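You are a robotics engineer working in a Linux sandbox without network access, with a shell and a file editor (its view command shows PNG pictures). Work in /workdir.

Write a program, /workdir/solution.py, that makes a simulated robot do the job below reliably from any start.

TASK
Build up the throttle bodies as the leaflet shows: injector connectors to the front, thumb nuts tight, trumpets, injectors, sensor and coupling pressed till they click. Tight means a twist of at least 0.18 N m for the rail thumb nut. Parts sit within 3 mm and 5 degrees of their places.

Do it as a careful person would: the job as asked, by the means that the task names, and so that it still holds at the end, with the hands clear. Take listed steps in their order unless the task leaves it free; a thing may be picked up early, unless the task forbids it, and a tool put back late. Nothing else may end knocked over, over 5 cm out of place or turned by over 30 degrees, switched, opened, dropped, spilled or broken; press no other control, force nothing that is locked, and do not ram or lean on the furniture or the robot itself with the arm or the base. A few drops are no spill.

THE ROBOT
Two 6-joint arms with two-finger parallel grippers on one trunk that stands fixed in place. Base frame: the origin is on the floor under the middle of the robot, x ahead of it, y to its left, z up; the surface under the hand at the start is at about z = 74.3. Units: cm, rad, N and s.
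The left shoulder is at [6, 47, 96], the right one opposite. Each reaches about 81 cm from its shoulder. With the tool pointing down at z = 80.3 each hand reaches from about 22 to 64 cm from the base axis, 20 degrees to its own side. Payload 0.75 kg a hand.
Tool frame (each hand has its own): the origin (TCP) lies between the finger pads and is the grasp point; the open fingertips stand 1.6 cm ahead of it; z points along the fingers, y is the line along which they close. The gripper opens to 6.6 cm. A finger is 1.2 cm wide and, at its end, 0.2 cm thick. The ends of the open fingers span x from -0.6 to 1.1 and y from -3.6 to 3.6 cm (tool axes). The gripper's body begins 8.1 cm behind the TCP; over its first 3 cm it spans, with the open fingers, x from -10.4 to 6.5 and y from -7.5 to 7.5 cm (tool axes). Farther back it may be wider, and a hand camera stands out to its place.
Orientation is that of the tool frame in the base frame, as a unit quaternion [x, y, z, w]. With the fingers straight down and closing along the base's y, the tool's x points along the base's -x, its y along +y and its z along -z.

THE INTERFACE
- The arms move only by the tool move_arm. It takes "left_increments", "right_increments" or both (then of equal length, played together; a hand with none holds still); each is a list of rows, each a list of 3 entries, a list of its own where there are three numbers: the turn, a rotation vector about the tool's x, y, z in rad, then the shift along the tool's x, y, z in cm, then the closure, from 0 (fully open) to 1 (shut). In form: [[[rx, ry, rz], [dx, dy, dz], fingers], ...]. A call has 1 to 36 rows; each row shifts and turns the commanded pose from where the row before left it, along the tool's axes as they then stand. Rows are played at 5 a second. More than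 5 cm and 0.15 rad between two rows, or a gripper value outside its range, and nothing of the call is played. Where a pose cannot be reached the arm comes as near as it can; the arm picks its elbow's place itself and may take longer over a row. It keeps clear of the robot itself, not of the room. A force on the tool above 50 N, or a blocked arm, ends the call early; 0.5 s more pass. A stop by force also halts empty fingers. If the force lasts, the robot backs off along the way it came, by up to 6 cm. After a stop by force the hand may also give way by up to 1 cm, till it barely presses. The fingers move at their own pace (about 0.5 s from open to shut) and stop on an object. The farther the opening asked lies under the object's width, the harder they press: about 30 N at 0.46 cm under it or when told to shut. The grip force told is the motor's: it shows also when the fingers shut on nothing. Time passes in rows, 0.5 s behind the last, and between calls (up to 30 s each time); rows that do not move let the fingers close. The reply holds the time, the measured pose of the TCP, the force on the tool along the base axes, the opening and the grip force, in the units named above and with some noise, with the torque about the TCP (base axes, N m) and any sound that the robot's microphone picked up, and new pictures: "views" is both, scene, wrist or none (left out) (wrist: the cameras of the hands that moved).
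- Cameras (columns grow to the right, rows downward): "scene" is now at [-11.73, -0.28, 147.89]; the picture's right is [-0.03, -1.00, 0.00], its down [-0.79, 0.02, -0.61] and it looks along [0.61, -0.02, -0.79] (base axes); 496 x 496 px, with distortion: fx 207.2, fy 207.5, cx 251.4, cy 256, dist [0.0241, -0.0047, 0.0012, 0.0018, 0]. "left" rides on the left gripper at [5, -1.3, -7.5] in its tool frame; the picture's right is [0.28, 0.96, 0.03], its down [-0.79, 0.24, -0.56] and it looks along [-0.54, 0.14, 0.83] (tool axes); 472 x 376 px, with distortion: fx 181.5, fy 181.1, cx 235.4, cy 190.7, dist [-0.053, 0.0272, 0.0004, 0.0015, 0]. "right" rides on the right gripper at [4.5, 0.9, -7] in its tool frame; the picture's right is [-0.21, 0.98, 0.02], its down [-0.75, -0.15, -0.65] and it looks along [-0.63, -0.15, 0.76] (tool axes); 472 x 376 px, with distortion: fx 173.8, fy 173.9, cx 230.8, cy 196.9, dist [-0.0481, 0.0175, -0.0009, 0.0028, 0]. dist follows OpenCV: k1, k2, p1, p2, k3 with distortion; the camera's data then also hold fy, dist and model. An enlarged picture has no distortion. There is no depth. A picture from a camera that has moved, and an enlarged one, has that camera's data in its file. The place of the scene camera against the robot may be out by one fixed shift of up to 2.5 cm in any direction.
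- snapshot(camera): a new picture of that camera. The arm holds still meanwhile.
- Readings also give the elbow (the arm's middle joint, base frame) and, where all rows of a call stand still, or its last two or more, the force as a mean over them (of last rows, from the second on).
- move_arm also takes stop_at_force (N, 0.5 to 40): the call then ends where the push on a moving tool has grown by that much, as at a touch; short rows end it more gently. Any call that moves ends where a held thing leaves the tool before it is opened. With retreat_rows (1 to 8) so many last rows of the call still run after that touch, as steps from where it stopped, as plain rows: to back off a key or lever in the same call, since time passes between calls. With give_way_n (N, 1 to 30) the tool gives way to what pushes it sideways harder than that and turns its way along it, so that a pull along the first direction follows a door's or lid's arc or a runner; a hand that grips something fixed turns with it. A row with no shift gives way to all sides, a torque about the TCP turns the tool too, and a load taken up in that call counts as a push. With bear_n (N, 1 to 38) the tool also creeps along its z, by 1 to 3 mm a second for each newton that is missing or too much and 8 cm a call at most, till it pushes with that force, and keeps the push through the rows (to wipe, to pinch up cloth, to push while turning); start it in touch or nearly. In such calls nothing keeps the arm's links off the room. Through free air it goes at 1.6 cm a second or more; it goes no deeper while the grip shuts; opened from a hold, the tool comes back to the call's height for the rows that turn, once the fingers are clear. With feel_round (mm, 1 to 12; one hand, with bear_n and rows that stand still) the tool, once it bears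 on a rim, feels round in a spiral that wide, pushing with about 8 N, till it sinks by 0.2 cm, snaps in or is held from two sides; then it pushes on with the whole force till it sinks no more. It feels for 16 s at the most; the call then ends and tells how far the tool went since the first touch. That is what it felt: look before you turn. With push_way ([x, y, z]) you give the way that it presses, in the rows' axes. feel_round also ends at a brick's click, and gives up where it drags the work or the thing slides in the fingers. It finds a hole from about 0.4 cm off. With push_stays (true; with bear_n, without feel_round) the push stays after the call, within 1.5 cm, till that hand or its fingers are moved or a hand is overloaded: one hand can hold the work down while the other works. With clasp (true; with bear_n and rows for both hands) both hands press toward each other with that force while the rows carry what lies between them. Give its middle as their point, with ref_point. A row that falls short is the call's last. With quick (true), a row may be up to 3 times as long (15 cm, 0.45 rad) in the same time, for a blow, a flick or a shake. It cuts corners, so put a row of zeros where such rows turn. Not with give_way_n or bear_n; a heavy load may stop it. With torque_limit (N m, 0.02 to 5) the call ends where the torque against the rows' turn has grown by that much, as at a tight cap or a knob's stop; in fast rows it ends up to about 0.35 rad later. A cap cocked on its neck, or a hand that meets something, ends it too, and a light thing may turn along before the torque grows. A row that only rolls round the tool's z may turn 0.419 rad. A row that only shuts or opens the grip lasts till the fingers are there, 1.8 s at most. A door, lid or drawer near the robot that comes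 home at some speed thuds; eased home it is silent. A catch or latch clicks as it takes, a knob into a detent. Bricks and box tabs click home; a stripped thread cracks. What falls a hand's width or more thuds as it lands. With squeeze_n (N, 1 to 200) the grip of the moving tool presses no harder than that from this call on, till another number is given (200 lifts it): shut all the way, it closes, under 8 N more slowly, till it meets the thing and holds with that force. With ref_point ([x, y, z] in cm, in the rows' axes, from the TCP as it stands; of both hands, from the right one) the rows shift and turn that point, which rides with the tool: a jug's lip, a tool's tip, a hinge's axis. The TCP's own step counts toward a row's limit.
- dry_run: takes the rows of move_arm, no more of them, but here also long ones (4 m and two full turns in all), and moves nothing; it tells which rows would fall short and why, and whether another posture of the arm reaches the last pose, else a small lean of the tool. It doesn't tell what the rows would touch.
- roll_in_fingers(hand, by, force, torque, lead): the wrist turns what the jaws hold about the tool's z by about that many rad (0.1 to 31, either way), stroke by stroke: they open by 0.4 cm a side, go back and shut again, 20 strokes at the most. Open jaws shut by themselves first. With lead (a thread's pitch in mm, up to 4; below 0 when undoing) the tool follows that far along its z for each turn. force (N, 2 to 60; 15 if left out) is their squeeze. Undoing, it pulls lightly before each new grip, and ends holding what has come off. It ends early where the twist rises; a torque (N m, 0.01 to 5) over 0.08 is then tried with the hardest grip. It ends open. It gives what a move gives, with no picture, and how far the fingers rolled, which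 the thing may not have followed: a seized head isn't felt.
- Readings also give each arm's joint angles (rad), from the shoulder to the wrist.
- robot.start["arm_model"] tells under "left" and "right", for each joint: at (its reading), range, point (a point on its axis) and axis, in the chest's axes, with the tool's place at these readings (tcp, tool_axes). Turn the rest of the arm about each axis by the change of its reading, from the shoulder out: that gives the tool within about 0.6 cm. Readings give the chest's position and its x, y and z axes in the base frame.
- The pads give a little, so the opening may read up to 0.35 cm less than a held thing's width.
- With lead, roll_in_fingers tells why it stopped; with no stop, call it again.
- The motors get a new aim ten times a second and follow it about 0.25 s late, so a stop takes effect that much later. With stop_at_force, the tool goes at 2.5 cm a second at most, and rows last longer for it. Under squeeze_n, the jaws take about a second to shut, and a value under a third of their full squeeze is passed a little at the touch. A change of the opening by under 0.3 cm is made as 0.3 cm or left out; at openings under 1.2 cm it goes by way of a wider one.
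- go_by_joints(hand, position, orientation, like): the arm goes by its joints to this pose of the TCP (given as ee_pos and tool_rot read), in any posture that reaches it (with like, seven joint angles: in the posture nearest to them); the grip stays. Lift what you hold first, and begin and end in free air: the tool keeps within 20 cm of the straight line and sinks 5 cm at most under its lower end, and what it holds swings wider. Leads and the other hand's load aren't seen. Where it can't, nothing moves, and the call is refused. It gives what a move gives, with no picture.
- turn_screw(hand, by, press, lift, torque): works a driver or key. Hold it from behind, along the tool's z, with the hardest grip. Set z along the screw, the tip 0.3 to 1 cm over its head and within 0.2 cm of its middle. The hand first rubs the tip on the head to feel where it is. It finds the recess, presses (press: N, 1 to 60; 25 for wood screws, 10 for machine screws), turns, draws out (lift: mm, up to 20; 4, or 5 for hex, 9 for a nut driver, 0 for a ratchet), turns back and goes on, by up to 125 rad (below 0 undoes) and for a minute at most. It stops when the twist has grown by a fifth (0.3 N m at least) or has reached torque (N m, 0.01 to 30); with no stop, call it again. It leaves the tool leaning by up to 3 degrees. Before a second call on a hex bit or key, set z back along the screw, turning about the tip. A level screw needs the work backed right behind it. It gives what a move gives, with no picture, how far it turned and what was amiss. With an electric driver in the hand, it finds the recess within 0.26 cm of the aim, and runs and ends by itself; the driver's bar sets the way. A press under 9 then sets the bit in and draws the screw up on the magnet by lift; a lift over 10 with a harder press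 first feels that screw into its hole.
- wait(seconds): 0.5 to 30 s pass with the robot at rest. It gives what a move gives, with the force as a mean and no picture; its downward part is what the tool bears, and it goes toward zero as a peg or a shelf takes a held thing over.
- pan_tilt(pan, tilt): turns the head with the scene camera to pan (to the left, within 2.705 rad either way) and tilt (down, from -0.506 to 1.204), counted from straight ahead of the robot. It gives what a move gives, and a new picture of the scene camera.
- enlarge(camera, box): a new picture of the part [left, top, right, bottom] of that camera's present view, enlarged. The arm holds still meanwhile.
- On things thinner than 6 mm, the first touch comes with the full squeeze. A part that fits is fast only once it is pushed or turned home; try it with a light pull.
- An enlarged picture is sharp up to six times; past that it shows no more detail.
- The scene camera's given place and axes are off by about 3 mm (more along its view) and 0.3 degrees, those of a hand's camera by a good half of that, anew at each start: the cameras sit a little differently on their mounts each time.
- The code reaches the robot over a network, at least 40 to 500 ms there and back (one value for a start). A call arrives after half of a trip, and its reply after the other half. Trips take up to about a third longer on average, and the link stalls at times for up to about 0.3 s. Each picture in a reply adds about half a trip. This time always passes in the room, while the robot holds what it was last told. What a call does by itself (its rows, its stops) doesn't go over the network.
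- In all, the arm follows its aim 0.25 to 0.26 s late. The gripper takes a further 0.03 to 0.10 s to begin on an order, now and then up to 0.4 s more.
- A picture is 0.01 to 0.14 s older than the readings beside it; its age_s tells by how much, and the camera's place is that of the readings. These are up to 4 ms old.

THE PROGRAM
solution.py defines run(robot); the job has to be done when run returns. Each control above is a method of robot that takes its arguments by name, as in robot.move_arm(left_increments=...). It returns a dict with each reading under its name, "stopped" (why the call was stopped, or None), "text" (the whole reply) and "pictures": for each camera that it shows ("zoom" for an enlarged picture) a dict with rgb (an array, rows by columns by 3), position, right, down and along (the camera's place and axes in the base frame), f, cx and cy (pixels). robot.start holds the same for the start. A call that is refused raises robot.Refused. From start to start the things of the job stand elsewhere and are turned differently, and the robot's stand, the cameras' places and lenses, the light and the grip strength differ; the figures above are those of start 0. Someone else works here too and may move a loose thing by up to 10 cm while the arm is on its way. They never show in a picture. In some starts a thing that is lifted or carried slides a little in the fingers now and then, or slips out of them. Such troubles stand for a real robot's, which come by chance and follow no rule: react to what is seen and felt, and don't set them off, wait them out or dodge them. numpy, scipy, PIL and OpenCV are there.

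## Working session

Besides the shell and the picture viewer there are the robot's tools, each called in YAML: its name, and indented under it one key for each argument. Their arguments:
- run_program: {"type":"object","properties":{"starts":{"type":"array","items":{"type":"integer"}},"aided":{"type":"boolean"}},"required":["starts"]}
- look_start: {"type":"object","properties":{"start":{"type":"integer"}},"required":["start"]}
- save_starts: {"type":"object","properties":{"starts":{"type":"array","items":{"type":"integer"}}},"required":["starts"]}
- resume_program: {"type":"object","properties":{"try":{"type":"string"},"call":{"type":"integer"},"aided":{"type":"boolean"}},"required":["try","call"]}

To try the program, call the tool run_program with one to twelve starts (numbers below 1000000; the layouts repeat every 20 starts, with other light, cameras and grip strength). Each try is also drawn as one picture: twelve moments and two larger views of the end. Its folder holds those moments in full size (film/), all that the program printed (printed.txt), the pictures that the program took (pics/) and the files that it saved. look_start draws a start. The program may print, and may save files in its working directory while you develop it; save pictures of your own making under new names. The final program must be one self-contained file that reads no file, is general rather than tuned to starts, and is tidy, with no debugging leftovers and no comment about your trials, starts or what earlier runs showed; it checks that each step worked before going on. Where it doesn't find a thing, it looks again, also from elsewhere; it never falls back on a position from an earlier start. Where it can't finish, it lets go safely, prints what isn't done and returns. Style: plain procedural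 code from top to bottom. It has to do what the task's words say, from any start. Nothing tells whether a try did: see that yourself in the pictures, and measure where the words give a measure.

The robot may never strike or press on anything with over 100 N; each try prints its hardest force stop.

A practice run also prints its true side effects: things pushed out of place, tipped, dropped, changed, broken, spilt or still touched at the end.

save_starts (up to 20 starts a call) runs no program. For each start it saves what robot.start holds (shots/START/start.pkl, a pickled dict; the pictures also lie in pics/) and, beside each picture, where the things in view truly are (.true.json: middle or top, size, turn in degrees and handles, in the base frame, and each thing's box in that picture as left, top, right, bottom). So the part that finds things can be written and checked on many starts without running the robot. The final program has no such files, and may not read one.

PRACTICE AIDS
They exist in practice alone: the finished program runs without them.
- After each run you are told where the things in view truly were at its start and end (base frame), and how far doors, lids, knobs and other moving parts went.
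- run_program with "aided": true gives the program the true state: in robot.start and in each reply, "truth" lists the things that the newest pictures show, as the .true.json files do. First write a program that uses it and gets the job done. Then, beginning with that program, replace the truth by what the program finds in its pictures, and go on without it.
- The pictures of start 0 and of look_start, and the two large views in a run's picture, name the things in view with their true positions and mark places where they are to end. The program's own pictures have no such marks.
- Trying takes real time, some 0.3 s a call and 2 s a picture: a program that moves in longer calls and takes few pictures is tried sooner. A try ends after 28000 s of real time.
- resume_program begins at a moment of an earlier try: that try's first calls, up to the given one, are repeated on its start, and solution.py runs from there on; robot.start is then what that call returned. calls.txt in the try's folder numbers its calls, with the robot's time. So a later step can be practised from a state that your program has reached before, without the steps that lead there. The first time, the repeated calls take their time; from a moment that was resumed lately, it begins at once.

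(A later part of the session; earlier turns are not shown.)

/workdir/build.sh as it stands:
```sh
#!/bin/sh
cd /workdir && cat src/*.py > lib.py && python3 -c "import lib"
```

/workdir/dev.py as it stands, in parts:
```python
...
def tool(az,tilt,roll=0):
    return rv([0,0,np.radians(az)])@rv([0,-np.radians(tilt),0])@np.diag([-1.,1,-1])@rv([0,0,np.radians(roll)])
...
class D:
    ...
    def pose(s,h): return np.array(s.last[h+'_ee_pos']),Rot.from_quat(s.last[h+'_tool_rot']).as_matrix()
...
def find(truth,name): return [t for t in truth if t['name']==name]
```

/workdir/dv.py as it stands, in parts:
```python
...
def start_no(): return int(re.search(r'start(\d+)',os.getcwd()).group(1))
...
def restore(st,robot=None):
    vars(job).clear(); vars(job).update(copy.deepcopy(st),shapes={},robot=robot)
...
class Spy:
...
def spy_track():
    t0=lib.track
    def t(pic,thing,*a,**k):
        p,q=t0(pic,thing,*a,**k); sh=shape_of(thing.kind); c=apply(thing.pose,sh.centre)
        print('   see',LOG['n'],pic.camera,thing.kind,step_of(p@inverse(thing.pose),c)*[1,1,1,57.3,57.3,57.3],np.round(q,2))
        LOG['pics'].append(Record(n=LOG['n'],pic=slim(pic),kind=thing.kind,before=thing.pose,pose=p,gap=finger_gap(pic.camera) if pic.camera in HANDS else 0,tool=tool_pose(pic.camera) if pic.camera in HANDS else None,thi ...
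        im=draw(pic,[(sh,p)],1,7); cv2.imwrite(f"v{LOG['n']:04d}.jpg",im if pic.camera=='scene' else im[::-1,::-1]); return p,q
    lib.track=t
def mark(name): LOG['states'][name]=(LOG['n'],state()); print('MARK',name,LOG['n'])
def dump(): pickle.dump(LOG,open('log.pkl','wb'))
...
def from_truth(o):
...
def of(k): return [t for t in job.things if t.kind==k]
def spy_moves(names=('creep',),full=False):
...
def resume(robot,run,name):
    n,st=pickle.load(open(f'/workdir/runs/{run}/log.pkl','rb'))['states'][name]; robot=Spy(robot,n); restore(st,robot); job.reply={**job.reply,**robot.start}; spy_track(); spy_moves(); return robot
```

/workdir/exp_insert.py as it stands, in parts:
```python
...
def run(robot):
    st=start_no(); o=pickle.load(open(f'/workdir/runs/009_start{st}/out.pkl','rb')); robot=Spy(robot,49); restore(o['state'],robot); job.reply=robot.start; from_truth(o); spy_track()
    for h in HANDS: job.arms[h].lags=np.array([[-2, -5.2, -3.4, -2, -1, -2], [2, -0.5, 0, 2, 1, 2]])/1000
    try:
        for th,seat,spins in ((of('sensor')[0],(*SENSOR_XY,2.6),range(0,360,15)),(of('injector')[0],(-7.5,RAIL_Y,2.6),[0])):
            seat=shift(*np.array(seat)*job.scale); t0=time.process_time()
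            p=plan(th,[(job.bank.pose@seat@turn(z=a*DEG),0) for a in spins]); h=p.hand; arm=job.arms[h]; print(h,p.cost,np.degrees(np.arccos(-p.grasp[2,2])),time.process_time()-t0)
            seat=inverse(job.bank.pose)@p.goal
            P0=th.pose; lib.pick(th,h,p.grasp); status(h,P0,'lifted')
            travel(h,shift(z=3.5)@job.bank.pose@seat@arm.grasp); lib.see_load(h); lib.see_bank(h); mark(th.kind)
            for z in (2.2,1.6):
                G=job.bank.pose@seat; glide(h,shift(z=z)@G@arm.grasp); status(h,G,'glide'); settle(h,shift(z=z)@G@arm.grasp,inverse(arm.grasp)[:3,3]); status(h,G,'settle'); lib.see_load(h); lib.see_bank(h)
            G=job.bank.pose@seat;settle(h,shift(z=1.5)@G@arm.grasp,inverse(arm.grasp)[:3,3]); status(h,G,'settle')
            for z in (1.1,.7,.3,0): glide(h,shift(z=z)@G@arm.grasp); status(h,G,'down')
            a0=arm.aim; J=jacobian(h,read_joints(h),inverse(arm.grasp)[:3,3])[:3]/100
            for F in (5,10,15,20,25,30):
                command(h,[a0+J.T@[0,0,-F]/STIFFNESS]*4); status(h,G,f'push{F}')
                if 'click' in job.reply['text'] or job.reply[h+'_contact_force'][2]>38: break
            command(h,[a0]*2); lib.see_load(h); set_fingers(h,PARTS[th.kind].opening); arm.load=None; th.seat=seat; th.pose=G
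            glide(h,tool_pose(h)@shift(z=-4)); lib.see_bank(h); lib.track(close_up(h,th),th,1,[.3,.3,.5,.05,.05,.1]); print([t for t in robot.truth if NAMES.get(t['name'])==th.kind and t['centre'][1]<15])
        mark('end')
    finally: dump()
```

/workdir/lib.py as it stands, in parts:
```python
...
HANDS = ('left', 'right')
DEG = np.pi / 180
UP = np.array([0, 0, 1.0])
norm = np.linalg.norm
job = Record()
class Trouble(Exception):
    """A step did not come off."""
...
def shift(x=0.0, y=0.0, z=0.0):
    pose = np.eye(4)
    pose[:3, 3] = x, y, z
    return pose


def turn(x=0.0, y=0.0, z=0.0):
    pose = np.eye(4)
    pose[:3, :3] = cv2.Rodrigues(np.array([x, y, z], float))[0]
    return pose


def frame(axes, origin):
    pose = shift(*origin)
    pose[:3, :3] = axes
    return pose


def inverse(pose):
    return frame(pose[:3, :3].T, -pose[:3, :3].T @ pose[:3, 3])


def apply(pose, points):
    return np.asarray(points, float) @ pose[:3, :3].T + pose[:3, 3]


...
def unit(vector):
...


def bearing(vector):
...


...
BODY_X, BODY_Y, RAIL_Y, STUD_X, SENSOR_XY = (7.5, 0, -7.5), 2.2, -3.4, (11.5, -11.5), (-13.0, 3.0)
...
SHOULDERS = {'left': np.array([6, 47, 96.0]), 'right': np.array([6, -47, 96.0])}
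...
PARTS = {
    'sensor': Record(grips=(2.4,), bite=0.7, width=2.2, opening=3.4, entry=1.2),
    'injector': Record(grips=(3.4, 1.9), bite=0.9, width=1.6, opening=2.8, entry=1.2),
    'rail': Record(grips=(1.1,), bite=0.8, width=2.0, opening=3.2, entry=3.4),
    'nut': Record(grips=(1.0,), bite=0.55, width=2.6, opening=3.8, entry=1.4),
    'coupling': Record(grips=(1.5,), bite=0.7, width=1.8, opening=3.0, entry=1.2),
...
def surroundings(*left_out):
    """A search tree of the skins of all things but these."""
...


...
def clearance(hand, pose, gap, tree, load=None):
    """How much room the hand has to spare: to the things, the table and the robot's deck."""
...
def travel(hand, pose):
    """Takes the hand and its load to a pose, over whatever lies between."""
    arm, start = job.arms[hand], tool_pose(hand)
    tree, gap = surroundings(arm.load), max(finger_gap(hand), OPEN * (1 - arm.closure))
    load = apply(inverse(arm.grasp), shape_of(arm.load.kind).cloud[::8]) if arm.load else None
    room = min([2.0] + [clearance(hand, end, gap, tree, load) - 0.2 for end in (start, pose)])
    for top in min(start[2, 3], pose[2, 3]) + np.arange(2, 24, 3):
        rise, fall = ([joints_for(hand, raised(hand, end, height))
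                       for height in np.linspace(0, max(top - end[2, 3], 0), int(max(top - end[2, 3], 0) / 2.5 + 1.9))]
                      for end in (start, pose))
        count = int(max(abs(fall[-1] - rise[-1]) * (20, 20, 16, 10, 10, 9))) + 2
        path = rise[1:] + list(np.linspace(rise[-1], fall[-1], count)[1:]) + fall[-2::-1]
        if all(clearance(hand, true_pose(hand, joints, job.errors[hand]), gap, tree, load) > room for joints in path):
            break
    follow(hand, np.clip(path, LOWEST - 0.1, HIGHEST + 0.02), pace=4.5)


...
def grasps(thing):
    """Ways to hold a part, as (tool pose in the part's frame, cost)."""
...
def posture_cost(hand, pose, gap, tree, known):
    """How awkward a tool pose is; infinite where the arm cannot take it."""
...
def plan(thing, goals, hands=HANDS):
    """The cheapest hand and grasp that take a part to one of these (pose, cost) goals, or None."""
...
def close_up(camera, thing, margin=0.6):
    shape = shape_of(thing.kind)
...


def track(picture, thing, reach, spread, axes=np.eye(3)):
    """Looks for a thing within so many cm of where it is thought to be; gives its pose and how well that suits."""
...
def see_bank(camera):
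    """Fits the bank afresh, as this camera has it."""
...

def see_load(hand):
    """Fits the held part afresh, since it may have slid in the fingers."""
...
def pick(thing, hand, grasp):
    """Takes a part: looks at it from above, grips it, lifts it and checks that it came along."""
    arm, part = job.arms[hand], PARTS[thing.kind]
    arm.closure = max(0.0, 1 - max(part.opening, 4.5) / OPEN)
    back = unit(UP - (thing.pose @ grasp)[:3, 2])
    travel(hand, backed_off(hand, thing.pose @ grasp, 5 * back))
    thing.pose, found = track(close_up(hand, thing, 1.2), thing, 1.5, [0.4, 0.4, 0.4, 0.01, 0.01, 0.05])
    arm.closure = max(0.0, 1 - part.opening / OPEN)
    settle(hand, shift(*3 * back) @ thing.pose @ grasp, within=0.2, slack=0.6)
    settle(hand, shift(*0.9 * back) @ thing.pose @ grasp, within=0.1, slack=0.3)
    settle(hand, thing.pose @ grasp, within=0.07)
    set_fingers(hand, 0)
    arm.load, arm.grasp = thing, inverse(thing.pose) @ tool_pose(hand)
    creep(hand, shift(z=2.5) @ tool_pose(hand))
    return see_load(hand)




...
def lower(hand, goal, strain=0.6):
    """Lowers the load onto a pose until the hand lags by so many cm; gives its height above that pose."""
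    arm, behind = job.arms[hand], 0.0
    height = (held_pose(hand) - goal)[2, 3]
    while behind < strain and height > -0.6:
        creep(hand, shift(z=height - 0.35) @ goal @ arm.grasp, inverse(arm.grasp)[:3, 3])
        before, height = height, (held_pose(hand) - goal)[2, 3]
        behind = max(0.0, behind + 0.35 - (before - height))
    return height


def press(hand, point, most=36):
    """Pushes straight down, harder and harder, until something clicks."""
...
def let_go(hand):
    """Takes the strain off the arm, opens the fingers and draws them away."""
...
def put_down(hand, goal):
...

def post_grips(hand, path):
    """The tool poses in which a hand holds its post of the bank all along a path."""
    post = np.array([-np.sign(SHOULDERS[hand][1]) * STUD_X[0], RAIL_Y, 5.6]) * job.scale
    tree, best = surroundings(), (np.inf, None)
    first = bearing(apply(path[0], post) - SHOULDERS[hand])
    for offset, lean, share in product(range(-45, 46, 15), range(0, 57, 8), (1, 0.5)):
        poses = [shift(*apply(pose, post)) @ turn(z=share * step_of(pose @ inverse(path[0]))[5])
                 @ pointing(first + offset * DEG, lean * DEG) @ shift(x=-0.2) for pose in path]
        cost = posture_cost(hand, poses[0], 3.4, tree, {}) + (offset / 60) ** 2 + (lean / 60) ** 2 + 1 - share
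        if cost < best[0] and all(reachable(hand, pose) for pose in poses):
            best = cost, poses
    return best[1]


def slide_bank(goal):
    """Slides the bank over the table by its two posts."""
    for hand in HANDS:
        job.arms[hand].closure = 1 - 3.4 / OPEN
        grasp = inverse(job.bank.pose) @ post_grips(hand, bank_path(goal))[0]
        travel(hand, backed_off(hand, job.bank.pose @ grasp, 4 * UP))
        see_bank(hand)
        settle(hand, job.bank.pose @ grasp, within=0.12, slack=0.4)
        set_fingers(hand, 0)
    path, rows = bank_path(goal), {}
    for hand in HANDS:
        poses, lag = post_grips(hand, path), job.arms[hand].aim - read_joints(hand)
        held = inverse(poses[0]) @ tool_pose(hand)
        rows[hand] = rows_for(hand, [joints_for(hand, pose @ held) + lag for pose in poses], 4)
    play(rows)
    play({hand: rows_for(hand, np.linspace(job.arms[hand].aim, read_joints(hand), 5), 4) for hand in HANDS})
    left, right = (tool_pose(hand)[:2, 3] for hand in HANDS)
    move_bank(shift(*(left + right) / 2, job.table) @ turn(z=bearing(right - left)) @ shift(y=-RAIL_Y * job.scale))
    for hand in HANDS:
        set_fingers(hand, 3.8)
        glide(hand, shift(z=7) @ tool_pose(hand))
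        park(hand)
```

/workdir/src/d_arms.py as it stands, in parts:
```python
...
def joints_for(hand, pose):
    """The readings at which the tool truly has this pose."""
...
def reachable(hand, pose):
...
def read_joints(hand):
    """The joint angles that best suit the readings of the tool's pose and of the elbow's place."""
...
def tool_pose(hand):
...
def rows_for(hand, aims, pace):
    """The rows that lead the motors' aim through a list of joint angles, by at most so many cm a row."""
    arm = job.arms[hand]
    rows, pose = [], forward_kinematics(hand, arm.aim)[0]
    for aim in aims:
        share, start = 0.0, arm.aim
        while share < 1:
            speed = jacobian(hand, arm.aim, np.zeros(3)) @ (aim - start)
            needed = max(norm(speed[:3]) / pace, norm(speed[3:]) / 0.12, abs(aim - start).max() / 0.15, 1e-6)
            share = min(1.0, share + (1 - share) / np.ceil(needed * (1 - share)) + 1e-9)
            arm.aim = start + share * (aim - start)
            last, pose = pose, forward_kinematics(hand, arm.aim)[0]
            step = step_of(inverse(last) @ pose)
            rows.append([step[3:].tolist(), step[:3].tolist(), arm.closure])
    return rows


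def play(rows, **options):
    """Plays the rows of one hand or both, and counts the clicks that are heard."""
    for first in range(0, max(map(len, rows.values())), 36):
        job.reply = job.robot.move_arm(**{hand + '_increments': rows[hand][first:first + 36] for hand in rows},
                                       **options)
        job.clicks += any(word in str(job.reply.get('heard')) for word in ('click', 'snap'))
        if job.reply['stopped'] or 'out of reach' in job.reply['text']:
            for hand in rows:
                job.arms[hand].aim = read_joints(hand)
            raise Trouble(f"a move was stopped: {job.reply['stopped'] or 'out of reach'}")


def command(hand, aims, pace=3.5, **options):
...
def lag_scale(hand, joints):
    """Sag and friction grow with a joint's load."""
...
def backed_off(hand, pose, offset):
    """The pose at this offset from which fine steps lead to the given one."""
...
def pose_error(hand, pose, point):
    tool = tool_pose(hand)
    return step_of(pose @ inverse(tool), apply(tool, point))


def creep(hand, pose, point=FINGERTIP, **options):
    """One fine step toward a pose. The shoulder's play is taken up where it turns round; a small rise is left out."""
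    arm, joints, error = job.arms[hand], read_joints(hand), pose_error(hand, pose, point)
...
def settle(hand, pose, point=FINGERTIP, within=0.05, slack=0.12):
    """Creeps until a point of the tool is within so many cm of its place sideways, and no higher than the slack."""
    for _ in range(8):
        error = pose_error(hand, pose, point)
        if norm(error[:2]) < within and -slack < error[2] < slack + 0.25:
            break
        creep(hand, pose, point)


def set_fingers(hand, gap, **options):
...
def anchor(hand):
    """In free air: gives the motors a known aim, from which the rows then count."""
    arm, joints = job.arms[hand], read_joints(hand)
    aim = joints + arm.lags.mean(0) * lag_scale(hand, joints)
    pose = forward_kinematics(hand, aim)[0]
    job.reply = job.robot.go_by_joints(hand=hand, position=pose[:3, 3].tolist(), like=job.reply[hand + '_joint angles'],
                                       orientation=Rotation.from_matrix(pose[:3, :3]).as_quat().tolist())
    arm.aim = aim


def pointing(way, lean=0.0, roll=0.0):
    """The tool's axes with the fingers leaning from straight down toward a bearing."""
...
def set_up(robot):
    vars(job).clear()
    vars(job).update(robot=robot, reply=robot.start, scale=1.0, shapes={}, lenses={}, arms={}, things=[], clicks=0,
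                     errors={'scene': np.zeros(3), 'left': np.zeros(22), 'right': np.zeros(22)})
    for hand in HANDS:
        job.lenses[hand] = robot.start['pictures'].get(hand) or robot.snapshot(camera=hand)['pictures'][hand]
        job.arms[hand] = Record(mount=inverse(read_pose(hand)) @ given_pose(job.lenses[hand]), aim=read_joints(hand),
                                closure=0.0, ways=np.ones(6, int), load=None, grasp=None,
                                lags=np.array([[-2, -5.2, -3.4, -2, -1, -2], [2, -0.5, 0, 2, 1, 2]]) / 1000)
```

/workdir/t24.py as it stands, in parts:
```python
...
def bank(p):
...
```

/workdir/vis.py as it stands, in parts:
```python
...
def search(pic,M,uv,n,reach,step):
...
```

View /workdir/tmp/a.png

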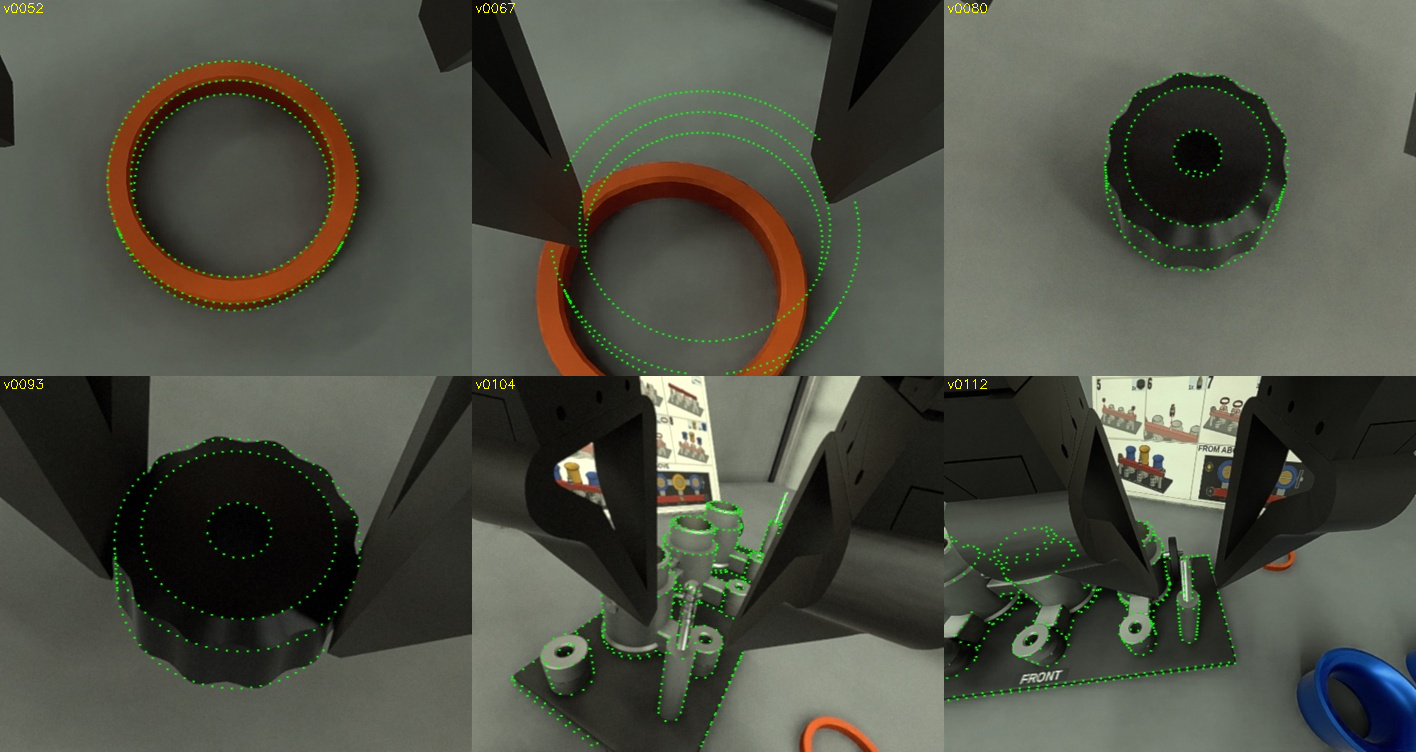

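View /workdir/runs/017_start18/film.png

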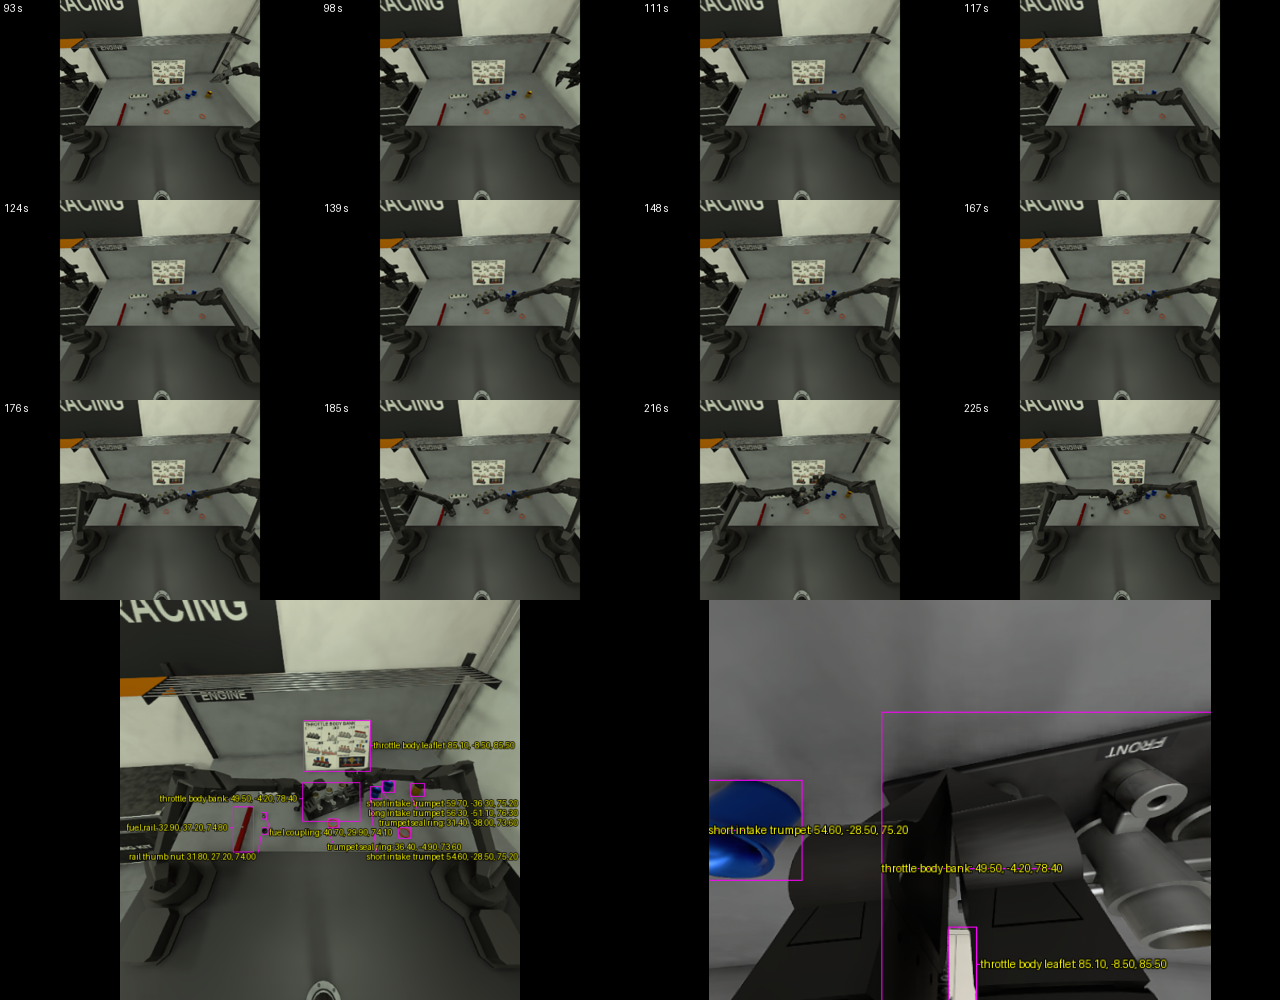

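```bash
cd /workdir && cat > ed.py <<'E'
import glob,re
def setdef(name,new,after=None):
    """replace a top-level def (or add after another one)"""
    for p in sorted(glob.glob('/workdir/src/*.py')):
        s=open(p).read(); m=re.search(r'^def %s\(.*?(?=^\S|\Z)'%(after or name),s.replace('\ndef ','\ndef '),re.S|re.M) if False else None
        i=s.find('\ndef %s('%(after or name))
        if i<0: continue
        m=re.search(r'\n\n\n(?=\S)',s[i:]); j=i+m.start() if m else len(s.rstrip('\n'))
        new=new.strip('\n')
        s=s[:j]+'\n\n\n'+new+s[j:] if after else s[:i]+'\n'+new+s[j:] if new else s[:i-2]+s[j:]
        open(p,'w').write(s); return
    raise SystemExit('no def '+(after or name))
def sub(a,b):
    hits=[p for p in glob.glob('/workdir/src/*.py') if a in open(p).read()]
    assert len(hits)==1 and open(hits[0]).read().count(a)==1,(a,hits)
    s=open(hits[0]).read(); open(hits[0],'w').write(s.replace(a,b))
E
python3 - <<'E'
from ed import *
setdef('follow','''
def aims_for(hand, path):
    """Aims that lie ahead of a path of joint readings by what each joint has lately lagged in that direction."""
    arm = job.arms[hand]
    aims, last, arm.run = [], read_joints(hand), np.zeros(6)
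    for joints in path:
        change = joints - last
        arm.run = np.where(change * arm.run > 0, arm.run + change, change)
        ways = np.where(abs(arm.run) > 0.002, arm.run > 0, arm.ways)
        if (ways != arm.ways)[1:3].any():
            aims.append(last + arm.lags[ways, range(6)] * lag_scale(hand, last))
        aims.append(joints + arm.lags[ways, range(6)] * lag_scale(hand, joints))
        last, arm.ways = joints, ways
    return aims


def follow(hand, path, pace=3.5, **options):
    """Moves through joint readings in free air, and learns from how far the joints lag at the end."""
    arm, aims = job.arms[hand], aims_for(hand, path)
    command(hand, aims + aims[-1:], pace, **options)
    surprise = (arm.aim - read_joints(hand)) / lag_scale(hand, path[-1]) - arm.lags[arm.ways, range(6)]
    arm.lags[arm.ways, range(6)] += (abs(arm.run) > 0.015) * 0.3 * np.clip(surprise, -0.002, 0.002)
    arm.friction = abs(job.reply[hand + '_contact_force'][2])


def touching(hand):
    return job.reply[hand + '_contact_force'][2] > job.arms[hand].friction + 5


def relax(*hands):
    """Takes the strain off the arms."""
    rows = {}
    for hand in hands:
        arm, joints = job.arms[hand], read_joints(hand)
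        rows[hand] = rows_for(hand, np.linspace(arm.aim, joints + arm.lags.mean(0) * lag_scale(hand, joints), 3), 4)
    play(rows)
''')
sub("""    for first in range(0, max(map(len, rows.values())), 36):
        job.reply""","""    count = max(map(len, rows.values()))
    rows = {hand: [[[0] * 3, [0] * 3, job.arms[hand].closure]] * (count - len(rows[hand])) + rows[hand] for hand in rows}
    for first in range(0, count, 36):
        job.reply""")
sub("""        if norm(error[:2]) < within and -slack < error[2] < slack + 0.25:""","""        if touching(hand) or norm(error[:2]) < within and -slack < error[2] < slack + 0.25:""")
sub("closure=0.0, ways","closure=0.0, friction=5.0, ways")
sub("for top in min(start[2, 3], pose[2, 3]) + np.arange(2, 24, 3):","for top in pose[2, 3] + np.arange(2, 24, 3):")
sub("while behind < strain and height > -0.6:","while behind < strain and height > -0.6 and not touching(hand):")
sub("""    arm, joints = job.arms[hand], read_joints(hand)
    command(hand, [joints + arm.lags[arm.ways, range(6)] * lag_scale(hand, joints)] * 2)
""","""    arm = job.arms[hand]
    relax(hand)
""")
sub("""    settle(hand, shift(*3 * back) @ thing.pose @ grasp, within=0.2, slack=0.6)
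    settle(hand, shift(*0.9 * back) @ thing.pose @ grasp, within=0.1, slack=0.3)
    settle(hand, thing.pose @ grasp, within=0.07)
    set_fingers(hand, 0)
""","""    settle(hand, shift(*3 * back) @ thing.pose @ grasp, within=0.3, slack=0.6)
    settle(hand, shift(*1.0 * back) @ thing.pose @ grasp, within=0.25, slack=0.3)
    settle(hand, thing.pose @ grasp, within=0.15)
    if touching(hand):
        relax(hand)
    set_fingers(hand, part.width * job.scale - 0.2 if thing.kind == 'ring' else 0)
""")
setdef('post_grips','''
def post_grips(hand, path):
    """The tool poses in which a hand holds its post of the bank all along a path, closing along the pull."""
    post = np.array([-np.sign(SHOULDERS[hand][1]) * STUD_X[0], RAIL_Y, 5.4]) * job.scale
    tree, best = surroundings(), (np.inf, None)
    first, pull = bearing(apply(path[0], post) - SHOULDERS[hand]), unit(apply(path[-1], post) - apply(path[0], post))
    for offset, lean in product(range(-90, 91, 10), range(0, 57, 8)):
        axes = pointing(first + offset * DEG, lean * DEG)
        poses = [shift(*apply(pose, post)) @ axes @ shift(x=-0.2) for pose in path]
        cost = posture_cost(hand, poses[0], 3.4, tree, {}) + 4 * (axes[:3, 0] @ pull) ** 2 + 4 * (axes[:3, 2] @ pull) ** 2
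        if cost + (lean / 60) ** 2 < best[0] and all(reachable(hand, pose) for pose in poses):
            best = cost + (lean / 60) ** 2, poses
    return best[1]
''')
sub("""        poses, lag = post_grips(hand, path), job.arms[hand].aim - read_joints(hand)
        held = inverse(poses[0]) @ tool_pose(hand)
        rows[hand] = rows_for(hand, [joints_for(hand, pose @ held) + lag for pose in poses], 4)
    play(rows)
    play({hand: rows_for(hand, np.linspace(job.arms[hand].aim, read_joints(hand), 5), 4) for hand in HANDS})
""","""        tool = tool_pose(hand)
        poses = [frame(tool[:3, :3], (pose @ inverse(path[0]) @ tool)[:3, 3]) for pose in path[1:]]
        rows[hand] = rows_for(hand, aims_for(hand, [joints_for(hand, pose) for pose in poses]), 4)
    play(rows)
    relax(*HANDS)
""")
E
./build.sh
cat > solution.py <<'E'
import sys; sys.path.insert(0,'/workdir')
from dv import *
def run(robot):
    st=start_no(); o=pickle.load(open(f'/workdir/runs/009_start{st}/out.pkl','rb')); robot=Spy(robot,49); restore(o['state'],robot); job.reply=robot.start; from_truth(o); spy_track(); spy_moves(); job.clicks=0
    for h in HANDS: job.arms[h].lags=np.array([[-2, -5.2, -3.4, -2, -1, -2], [2, -0.5, 0, 2, 1, 2]])/1000
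    try:
        th=min(of('ring'),key=lambda t:norm(t.pose[:2,3]-(38,0)))
        p=plan(th,[(shift(32,-25,job.table)@turn(z=a*DEG),0) for a in range(0,360,30)],['right'])
        lib.pick(th,p.hand,p.grasp); lib.put_down(p.hand,p.goal)
        for xy in (30,27),(48,40):
            th=min(of('nut'),key=lambda t:norm(t.pose[:2,3]-(35,0)))
            p=plan(th,[(shift(*xy,job.table)@turn(z=a*DEG),0) for a in range(0,360,30)],['left'])
            lib.pick(th,p.hand,p.grasp); lib.put_down(p.hand,p.goal)
        mark('cleared')
        lib.slide_bank(shift(35,0,job.table)@turn(z=-90*DEG)); print(job.bank.pose[:3,3],bearing(job.bank.pose[:,0])/DEG)
        lib.see_bank('scene'); print(job.bank.pose[:3,3],bearing(job.bank.pose[:,0])/DEG)
        mark('slid')
    except Trouble as e: print(e)
    finally: dump()
E
```

```text
(no output)
```

resume_program:
  try: "009_start18"
  call: 49

```text
start 18: the program ran to its end; ended at 255 s after 72 calls; force stops 0; side effects: none; picture: runs/018_start18/film.png
truly, at the start (base frame, cm): trumpet seal ring middle [36.2, -4.8, 73.6]; trumpet seal ring middle [31.4, -38.0, 73.6]; trumpet seal ring middle [68.7, -22.9, 73.6]; fuel rail middle [32.9, 37.2, 74.8], turned -180.0 degrees; short intake trumpet middle [59.7, -36.3, 75.2], turned 104.0 degrees; green injector middle [54.9, 27.4, 76.5], turned -84.0 degrees; long intake trumpet middle [56.3, -51.1, 76.3], turned 95.0 degrees; green injector middle [55.4, 22.6, 76.5], turned -84.0 degrees; short intake trumpet middle [54.6, -28.5, 75.2], turned -63.0 degrees; green injector middle [55.9, 17.8, 76.5], turned -84.0 degrees; air pressure sensor middle [55.0, 32.2, 75.9], turned -84.0 degrees; fuel coupling middle [40.7, 29.9, 74.1], turned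 44.0 degrees; rail thumb nut middle [34.6, 15.2, 74.0], turned 48.0 degrees; rail thumb nut middle [44.6, 13.6, 74.0], turned 116.0 degrees; throttle body bank middle [52.6, -5.7, 78.4], turned -61.0 degrees
truly, at the end (base frame, cm): trumpet seal ring middle [36.2, -23.0, 73.6]; trumpet seal ring middle [31.4, -38.0, 73.6]; trumpet seal ring middle [68.7, -22.9, 73.6]; fuel rail middle [32.9, 37.2, 74.8], turned -180.0 degrees; short intake trumpet middle [59.7, -36.3, 75.2], turned 104.0 degrees; green injector middle [54.9, 27.4, 76.5], turned -84.0 degrees; long intake trumpet middle [56.3, -51.1, 76.3], turned 95.0 degrees; green injector middle [55.4, 22.6, 76.5], turned -84.0 degrees; short intake trumpet middle [54.6, -28.5, 75.2], turned -63.0 degrees; green injector middle [55.9, 17.8, 76.5], turned -84.0 degrees; air pressure sensor middle [55.0, 32.2, 75.9], turned -84.0 degrees; fuel coupling middle [40.7, 29.9, 74.1], turned 44.0 degrees; rail thumb nut middle [31.7, 26.4, 74.0], turned 61.0 degrees; rail thumb nut middle [49.6, 39.4, 74.0], turned 151.0 degrees
   see 51 right ring [ 0.03  0.18  0.11  0.09  0.21 -0.  ] 0.98
   see 58 right ring [-0.41 -0.13  0.14 -2.5   1.63 -0.22] 0.26
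   see 60 right ring [-0.    0.6   0.22  0.81 -0.76  0.  ] 0.09
   see 67 left nut [-0.06 -0.22  0.34 -0.11  0.33 -0.  ] 0.62
   see 74 left nut [-0.13 -0.05 -0.03  0.53  0.04 -0.03] 0.61
   see 76 left nut [ 0.04 -0.03  0.02 -0.03 -0.18 -0.  ] 0.58
   see 84 left nut [-0.06 -0.13  0.27  0.1   0.08 -0.  ] 0.63
   see 90 left nut [-0.06 -0.06 -0.01  0.21  0.62  0.02] 0.57
   see 92 left nut [ 0.05  0.    0.02  0.09 -0.04 -0.01] 0.56
MARK cleared 98
   see 100 left bank [ 0.01 -0.08  0.06 -0.19 -1.35 -0.59] 0.63
   see 107 right bank [-0.15  0.11 -0.08  0.71  1.    0.75] 0.54
[35.43 -0.4  71.72] -91.11212646012582
   see 121 scene bank [-0.3  -0.38  1.12  1.06 -1.31  1.05] 0.68
[35.25 -0.68 72.84] -90.04707756582212
MARK slid 121
```

```bash
cd /workdir && awk '$1<66 || $1>98' runs/018_start18/trace.txt | cut -c1-150; rm -f tmp/a.png; cd runs/018_start18;  python3 ../../mont.py ../../tmp/a.png 3 1 v0058.jpg v0060.jpg v0121.jpg
```

```text
50 t104 pick>travel r - p[ -8.78 -14.23   5.42] tilt[ 0.  -0.8] yaw-43.1 F[-1  0  2] gap6.24 g0.1 
52 t107 pick>settle>creep r - p[ -8.82 -14.02   2.98] tilt[ 0.1 -0.4] yaw-44.0 F[-2 -2  3] gap6.24 g0.0 
53 t109 pick>settle>creep r - p[ -8.74 -13.93   1.18] tilt[-0.2 -0.4] yaw-44.3 F[-4 -7  3] gap6.24 g0.1 
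54 t110 pick>settle>creep r - p[ -8.86 -13.68   0.56] tilt[-0.2  0.5] yaw-44.4 F[-2 -2  2] gap6.24 g0.1 
55 t112 pick>settle>creep r - p[ -8.86 -13.69   0.42] tilt[-0.5  0.3] yaw-44.3 F[1 2 3] gap6.24 g0.0 
56 t113 pick>set_fingers r - p[ -8.87 -13.62   0.32] tilt[-0.6  0.6] yaw-43.9 F[2 3 3] gap4.83 g0.1 
57 t115 pick>creep r ring p[ -8.84 -13.96   2.23] tilt[-0.1  0.4] yaw61.1 F[ 1  3 -4] gap4.83 g0.1 
59 t120 put_down>travel r ring p[  8.67 -25.65   2.62] tilt[0.4 0.6] yaw32.1 F[1 0 3] gap4.83 g0.1 
61 t123 put_down>settle>creep r ring p[  8.7  -26.08   0.67] tilt[0.3 0.8] yaw31.5 F[2 2 2] gap4.83 g0.1 
62 t124 put_down>settle>creep r ring p[  8.72 -26.05   0.66] tilt[-0.4  0.5] yaw32.3 F[-3  1 16] gap4.89 g1.5 
63 t126 put_down>let_go>relax r ring p[  8.68 -26.06   0.66] tilt[-0.4  0.6] yaw32.4 F[0 1 6] gap4.83 g0.0 
64 t127 put_down>let_go>set_fingers r - p[  9.7  -25.77   0.52] tilt[0.6 2.3] yaw-72.4 F[0 0 1] gap6.24 g0.0 
65 t130 put_down>let_go>creep r - p[  9.4  -25.88   3.93] tilt[0.2 2. ] yaw-72.2 F[ 3  2 -5] gap6.24 g0.1 
99 t197 slide_bank>travel l - p[-11.85  -3.35   7.75] tilt[-0.4 15.6] yaw-88.6 F[-1  2  2] gap3.38 g0.1 
101 t200 slide_bank>settle>creep l - p[-11.93  -2.97   3.54] tilt[-1.8 15.9] yaw-88.6 F[-6  8  3] gap3.38 g0.1 
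102 t202 slide_bank>settle>creep l - p[-11.48  -2.95   3.79] tilt[-1.1 15.8] yaw-88.4 F[ 5 -7 -4] gap3.38 g0.1 
103 t203 slide_bank>settle>creep l - p[-11.38  -3.     3.87] tilt[-0.7 16.2] yaw-88.2 F[ 6 -8 -4] gap3.38 g0.0 
104 t205 slide_bank>settle>creep l - p[-11.62  -3.06   3.89] tilt[-1.4 16. ] yaw-88.3 F[ 0  0 -4] gap3.38 g0.0 
105 t206 slide_bank>set_fingers l - p[-11.62  -3.1    3.89] tilt[-1.4 15.9] yaw-88.4 F[ 1  1 -2] gap1.38 g33.0 
106 t212 slide_bank>travel r - p[11.19 -3.47  7.41] tilt[-12.4   9.8] yaw-45.0 F[ 0 -1  2] gap3.43 g0.0 
108 t215 slide_bank>settle>creep r - p[11.43 -3.3   3.94] tilt[-11.3  11. ] yaw-45.7 F[1 1 3] gap3.43 g0.2 
109 t217 slide_bank>settle>creep r - p[11.26 -3.22  3.83] tilt[-11.9  11.2] yaw-45.1 F[2 1 3] gap3.43 g0.0 
110 t218 slide_bank>set_fingers r - p[11.35 -3.24  3.74] tilt[-11.9  11.2] yaw-45.2 F[-3 -2  2] gap1.38 g33.2 
111 t225 slide_bank l - p[-22.77  -8.23   3.69] tilt[ 0.7 16.6] yaw-89.2 F[ 10 -14   0] gap1.38 g33.0 
111 t225 slide_bank r - p[ -3.14 -19.39   3.5 ] tilt[-11.4  10.9] yaw-45.4 F[ 8  7 -7] gap1.38 g33.1 
112 t226 slide_bank>relax l - p[-22.79  -8.24   3.68] tilt[ 0.6 16.6] yaw-89.3 F[ 0 -1  5] gap1.35 g32.9 
112 t226 slide_bank>relax r - p[ -3.19 -19.44   3.53] tilt[-11.5  10.7] yaw-45.2 F[-3 -1 -8] gap1.35 g33.6 
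113 t228 slide_bank>set_fingers l - p[-11.41  -3.32   3.68] tilt[-8.  14.8] yaw-60.0 F[-1  3  0] gap3.75 g0.0 
114 t231 slide_bank>glide l - p[-11.37  -3.48  10.56] tilt[-7.9 14.2] yaw-59.8 F[ 0  1 -5] gap3.75 g0.1 
116 t240 slide_bank>park>travel l - p[-58.76   0.43  28.67] tilt[0.5 0. ] yaw-68.7 F[2 0 4] gap3.75 g0.1 
117 t242 slide_bank>set_fingers r - p[11.18 -3.37  3.33] tilt[-15.9   4. ] yaw-15.6 F[-4 -4 -1] gap3.75 g0.0 
118 t245 slide_bank>glide r - p[11.06 -3.31 10.05] tilt[-15.9   4. ] yaw-15.9 F[ 0 -1 -5] gap3.75 g0.0 
120 t254 slide_bank>park>travel r - p[57.81  2.56 28.48] tilt[-0.2 -0.2] yaw-109.1 F[2 0 4] gap3.75 g0.0 
```

View /workdir/tmp/a.png

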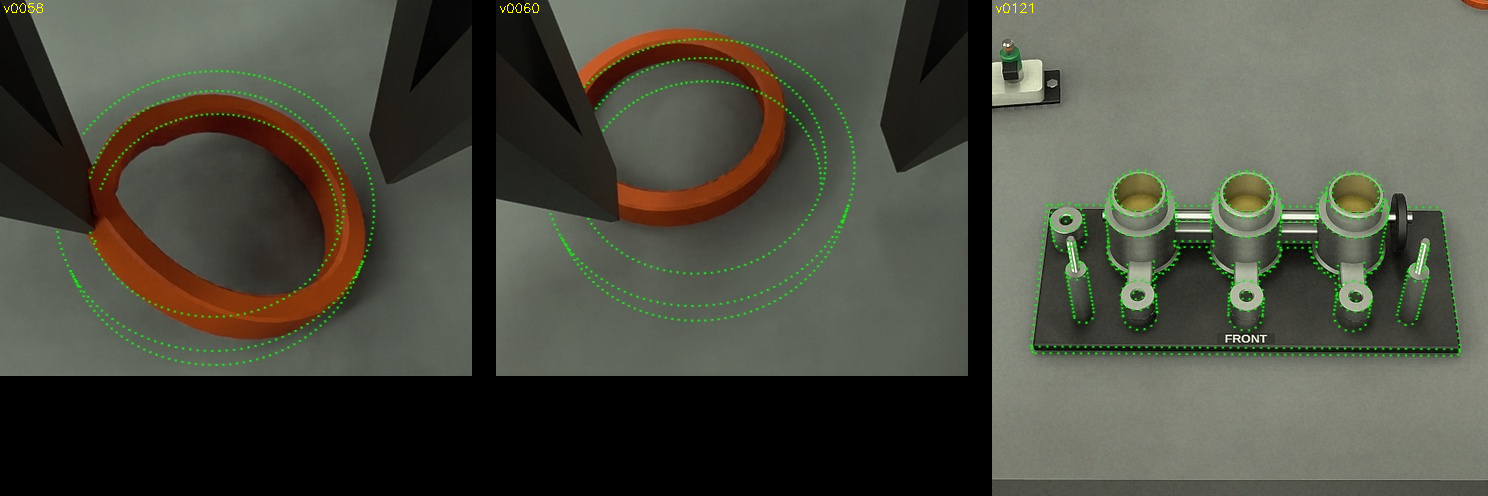

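```bash
cd /workdir && python3 - <<'E'
from ed import *
setdef('insert','''
def insert(hand, seat):
    """Sets the load into or onto its seat on the bank."""
    arm = job.arms[hand]
    entry = PARTS[arm.load.kind].entry * job.scale
    travel(hand, backed_off(hand, job.bank.pose @ seat @ arm.grasp, (entry + 2) * UP))
    for _ in range(4):
        see_load(hand)
        see_bank(hand)
        goal = job.bank.pose @ seat
        settle(hand, shift(z=entry + 0.5) @ goal @ arm.grasp, inverse(arm.grasp)[:3, 3], within=0.07, slack=0.2)
        if lower(hand, goal) < entry - 0.5:
            return
        creep(hand, shift(z=entry + 1.6) @ goal @ arm.grasp)
    raise Trouble(f'the {arm.load.kind} does not go onto its seat')
''',after='put_down')
E
./build.sh
cat > solution.py <<'E'
import sys; sys.path.insert(0,'/workdir')
from dv import *
def put(th,seat,spins,hands=HANDS,push=True):
    seat=shift(*np.array(seat)*job.scale)
    p=plan(th,[(job.bank.pose@seat@turn(z=a*DEG),0) for a in spins],hands); h=p.hand; arm=job.arms[h]; print(th.kind,h,round(p.cost,2),np.degrees(np.arccos(-p.grasp[2,2])).round())
    seat=inverse(job.bank.pose)@p.goal
    lib.pick(th,h,p.grasp); mark('held '+th.kind); c=job.clicks
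    lib.insert(h,seat)
    if push and c==job.clicks: lib.press(h,inverse(arm.grasp)[:3,3])
    lib.let_go(h); th.seat=seat; lib.see_bank(h); lib.track(close_up(h,th),th,.5,[.3,.3,.5,.05,.05,.1])
def run(robot):
    resume(robot,'018_start18','slid'); job.bank.pose=shift(35.9,-.7,job.table)@turn(z=-90*DEG)
    try:
        put(of('sensor')[0],(*SENSOR_XY,2.6),range(0,360,15))
        for th,x in zip(of('injector'),BODY_X): put(th,(x,RAIL_Y,2.6),[0])
        mark('injectors')
        put(of('rail')[0],(0,RAIL_Y,7),[0,180],push=False)
        mark('rail')
    except Trouble as e: print(e)
    finally: dump()
E
```

```text
(no output)
```

resume_program:
  try: "018_start18"
  call: 121

```text
start 18: the program crashed; ended at 315 s after 35 calls; force stops 0; side effects: the hand isn't clear of tb sensor; picture: runs/019_start18/film.png
truly, at the start (base frame, cm): trumpet seal ring middle [36.2, -4.8, 73.6]; trumpet seal ring middle [31.4, -38.0, 73.6]; trumpet seal ring middle [68.7, -22.9, 73.6]; fuel rail middle [32.9, 37.2, 74.8], turned -180.0 degrees; short intake trumpet middle [59.7, -36.3, 75.2], turned 104.0 degrees; green injector middle [54.9, 27.4, 76.5], turned -84.0 degrees; long intake trumpet middle [56.3, -51.1, 76.3], turned 95.0 degrees; green injector middle [55.4, 22.6, 76.5], turned -84.0 degrees; short intake trumpet middle [54.6, -28.5, 75.2], turned -63.0 degrees; green injector middle [55.9, 17.8, 76.5], turned -84.0 degrees; air pressure sensor middle [55.0, 32.2, 75.9], turned -84.0 degrees; fuel coupling middle [40.7, 29.9, 74.1], turned 44.0 degrees; rail thumb nut middle [34.6, 15.2, 74.0], turned 48.0 degrees; rail thumb nut middle [44.6, 13.6, 74.0], turned 116.0 degrees; throttle body bank middle [52.6, -5.7, 78.4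], turned -61.0 degrees
truly, at the end (base frame, cm): trumpet seal ring middle [36.2, -23.0, 73.6]; trumpet seal ring middle [31.4, -38.0, 73.6]; trumpet seal ring middle [68.7, -22.9, 73.6]; fuel rail middle [32.9, 37.2, 74.8], turned -180.0 degrees; short intake trumpet middle [59.7, -36.3, 75.2], turned 104.0 degrees; green injector middle [54.9, 27.4, 76.5], turned -84.0 degrees; long intake trumpet middle [56.3, -51.1, 76.3], turned 95.0 degrees; green injector middle [55.4, 22.6, 76.5], turned -84.0 degrees; short intake trumpet middle [54.6, -28.5, 75.2], turned -63.0 degrees; air pressure sensor middle [40.6, 12.0, 77.7], turned 106.0 degrees; fuel coupling middle [40.7, 29.9, 74.1], turned 44.0 degrees; rail thumb nut middle [31.7, 26.4, 74.0], turned 61.0 degrees; rail thumb nut middle [49.6, 39.4, 74.0], turned 151.0 degrees; throttle body bank middle [37.5, -1.2, 78.4], turned -90.0 degrees
sensor left 3.86 0.0
   see 123 left sensor [-0.09  0.08  0.17  0.41  0.22 -0.  ] 0.81
   see 130 left sensor [ 0.04  0.05  0.13  0.01  0.05 -0.  ] 0.81
MARK held sensor 130
   see 133 left sensor [ 0.05  0.03 -0.01 -0.34 -0.3   0.01] 0.78
   see 134 left bank [-0.38  0.2   0.12  0.08  0.62 -1.13] 0.68
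   # 150 move_arm {'heard': 'snap'} 
   see 155 left bank [ 0.   -0.01 -0.01 -0.   -0.   -0.08] 0.76
   see 156 left sensor [ 0.01  0.15  0.07  1.15 -0.84 -0.05] 0.79
Traceback (most recent call last):
  File "solution.py", line 15, in run
    for th,x in zip(of('injector'),BODY_X): put(th,(x,RAIL_Y,2.6),[0])
                                            ~~~^^^^^^^^^^^^^^^^^^^^^^^
  File "solution.py", line 5, in put
    p=plan(th,[(job.bank.pose@seat@turn(z=a*DEG),0) for a in spins],hands); h=p.hand; arm=job.arms[h]; print(th.kind,h,round(p.cost,2),np.degrees(np.arccos(-p.grasp[2,2])).round())
                                                                              ^^^^^^
AttributeError: 'NoneType' object has no attribute 'hand'
```

```bash
cd /workdir && awk '$1>131' runs/019_start18/trace.txt | cut -c1-130; python3 -c "
from dv import *
n,st=pickle.load(open('runs/019_start18/log.pkl','rb'))['states']['held sensor']; restore(st)
th=of('injector')[0]; print(th.pose, bearing(th.pose[:,0])/DEG); tree=surroundings(th); G=job.bank.pose@shift(7.5,RAIL_Y,2.6)
for g,c in grasps(th):
    a,b=th.pose@g,G@g
    if reachable('left',a) and reachable('left',b) and c<1: print(np.round(c,1),(bearing(b[:,2])/DEG).round(),reachable('left',shift(z=3)@b),round(clearance('left',a,2.8,tree),2),round(clearance('left',b,2.4,tree),2))
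"
```

```text
132 t283 insert>travel l sensor p[-12.88   2.83   5.79] tilt[-0.7  0.1] yaw-165.3 F[ 1 -2  3] gap2.05 g32.8 
135 t286 insert>settle>creep l sensor p[-13.06   2.78   4.21] tilt[-0.1 -0.4] yaw-164.6 F[-2  2  3] gap2.05 g33.0 
136 t287 insert>settle>creep l sensor p[-13.18   2.75   3.9 ] tilt[ 0.3 -0.1] yaw-165.0 F[-6  6  2] gap2.05 g33.3 
137 t289 insert>settle>creep l sensor p[-13.19   3.03   3.92] tilt[-0.3 -0.3] yaw-165.4 F[ 5 -6 -4] gap2.05 g33.0 
138 t290 insert>settle>creep l sensor p[-13.14   3.     4.12] tilt[-0.6 -0.1] yaw-165.3 F[ 1 -1 -6] gap2.05 g32.7 
139 t292 insert>settle>creep l sensor p[-13.14   3.07   4.22] tilt[-0.5 -0.5] yaw-164.6 F[ 4 -4 -4] gap2.05 g33.5 
140 t293 insert>settle>creep l sensor p[-12.98   3.02   4.25] tilt[-0.8 -0.4] yaw-164.6 F[ 6 -6 -3] gap2.05 g33.7 
141 t294 insert>settle>creep l sensor p[-13.01   3.02   4.25] tilt[-0.7 -0.4] yaw-164.9 F[ 2 -2 -4] gap2.05 g33.0 
142 t296 insert>lower>creep l sensor p[-13.15   3.09   3.97] tilt[-0.3 -0.5] yaw-165.2 F[0 0 3] gap2.05 g32.7 
143 t297 insert>lower>creep l sensor p[-13.03   3.09   3.74] tilt[-0.3 -0.7] yaw-165.3 F[ 2 -1  2] gap2.05 g32.7 
144 t299 insert>lower>creep l sensor p[-13.14   3.05   3.37] tilt[-0.1 -0.6] yaw-165.2 F[1 0 2] gap2.05 g33.3 
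145 t300 insert>lower>creep l sensor p[-13.11   3.02   3.15] tilt[-0.5 -0.3] yaw-165.1 F[-2  6  3] gap2.05 g33.3 
146 t302 insert>lower>creep l sensor p[-13.06   3.05   2.76] tilt[-0.3 -0.3] yaw-165.1 F[2 1 2] gap2.05 g33.2 
147 t303 insert>lower>creep l sensor p[-13.07   3.08   2.69] tilt[-0.2 -0.3] yaw-164.9 F[2 3 7] gap2.05 g33.2 
148 t304 insert>lower>creep l sensor p[-13.06   3.12   2.66] tilt[-0.3 -0.5] yaw-164.9 F[ 3  2 18] gap2.05 g33.0 
149 t306 press l sensor p[-13.05   3.1    2.65] tilt[-0.3 -0.4] yaw-164.8 F[-3  7 18] gap2.05 g33.3 
150 t307 press l sensor p[-13.1    3.08   2.55] tilt[-0.3 -0.5] yaw-164.7 F[-6 11 21] gap2.05 g32.6 snap
151 t308 press l sensor p[-13.1    3.07   2.58] tilt[-0.2 -0. ] yaw-164.7 F[-6 10 13] gap2.05 g33.0 
152 t310 let_go>relax l sensor p[-13.12   3.06   2.61] tilt[-0.1  0. ] yaw-164.7 F[-1  2  0] gap2.05 g33.7 
153 t311 let_go>set_fingers l - p[-13.17   2.98   3.9 ] tilt[-0.  -1.3] yaw165.2 F[-1  2  0] gap3.43 g0.1 
154 t314 let_go>creep l - p[-13.12   2.91   7.01] tilt[ 0.4 -0.6] yaw165.3 F[ 3 -3 -4] gap3.43 g0.0 
[[ 0.09  1.    0.   53.94]
 [-1.    0.09  0.   27.96]
 [ 0.    0.    1.   72.33]
 [ 0.    0.    0.    1.  ]] -84.87225511815157
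0.4 -30.0 True -0.71 -0.53
0.9 -30.0 True -0.69 0.08
0.4 -15.0 True -0.01 -0.15
0.9 -15.0 True -0.12 -0.32
0.9 0.0 False 0.17 -0.34
0.7 -15.0 True -0.17 -0.5
```

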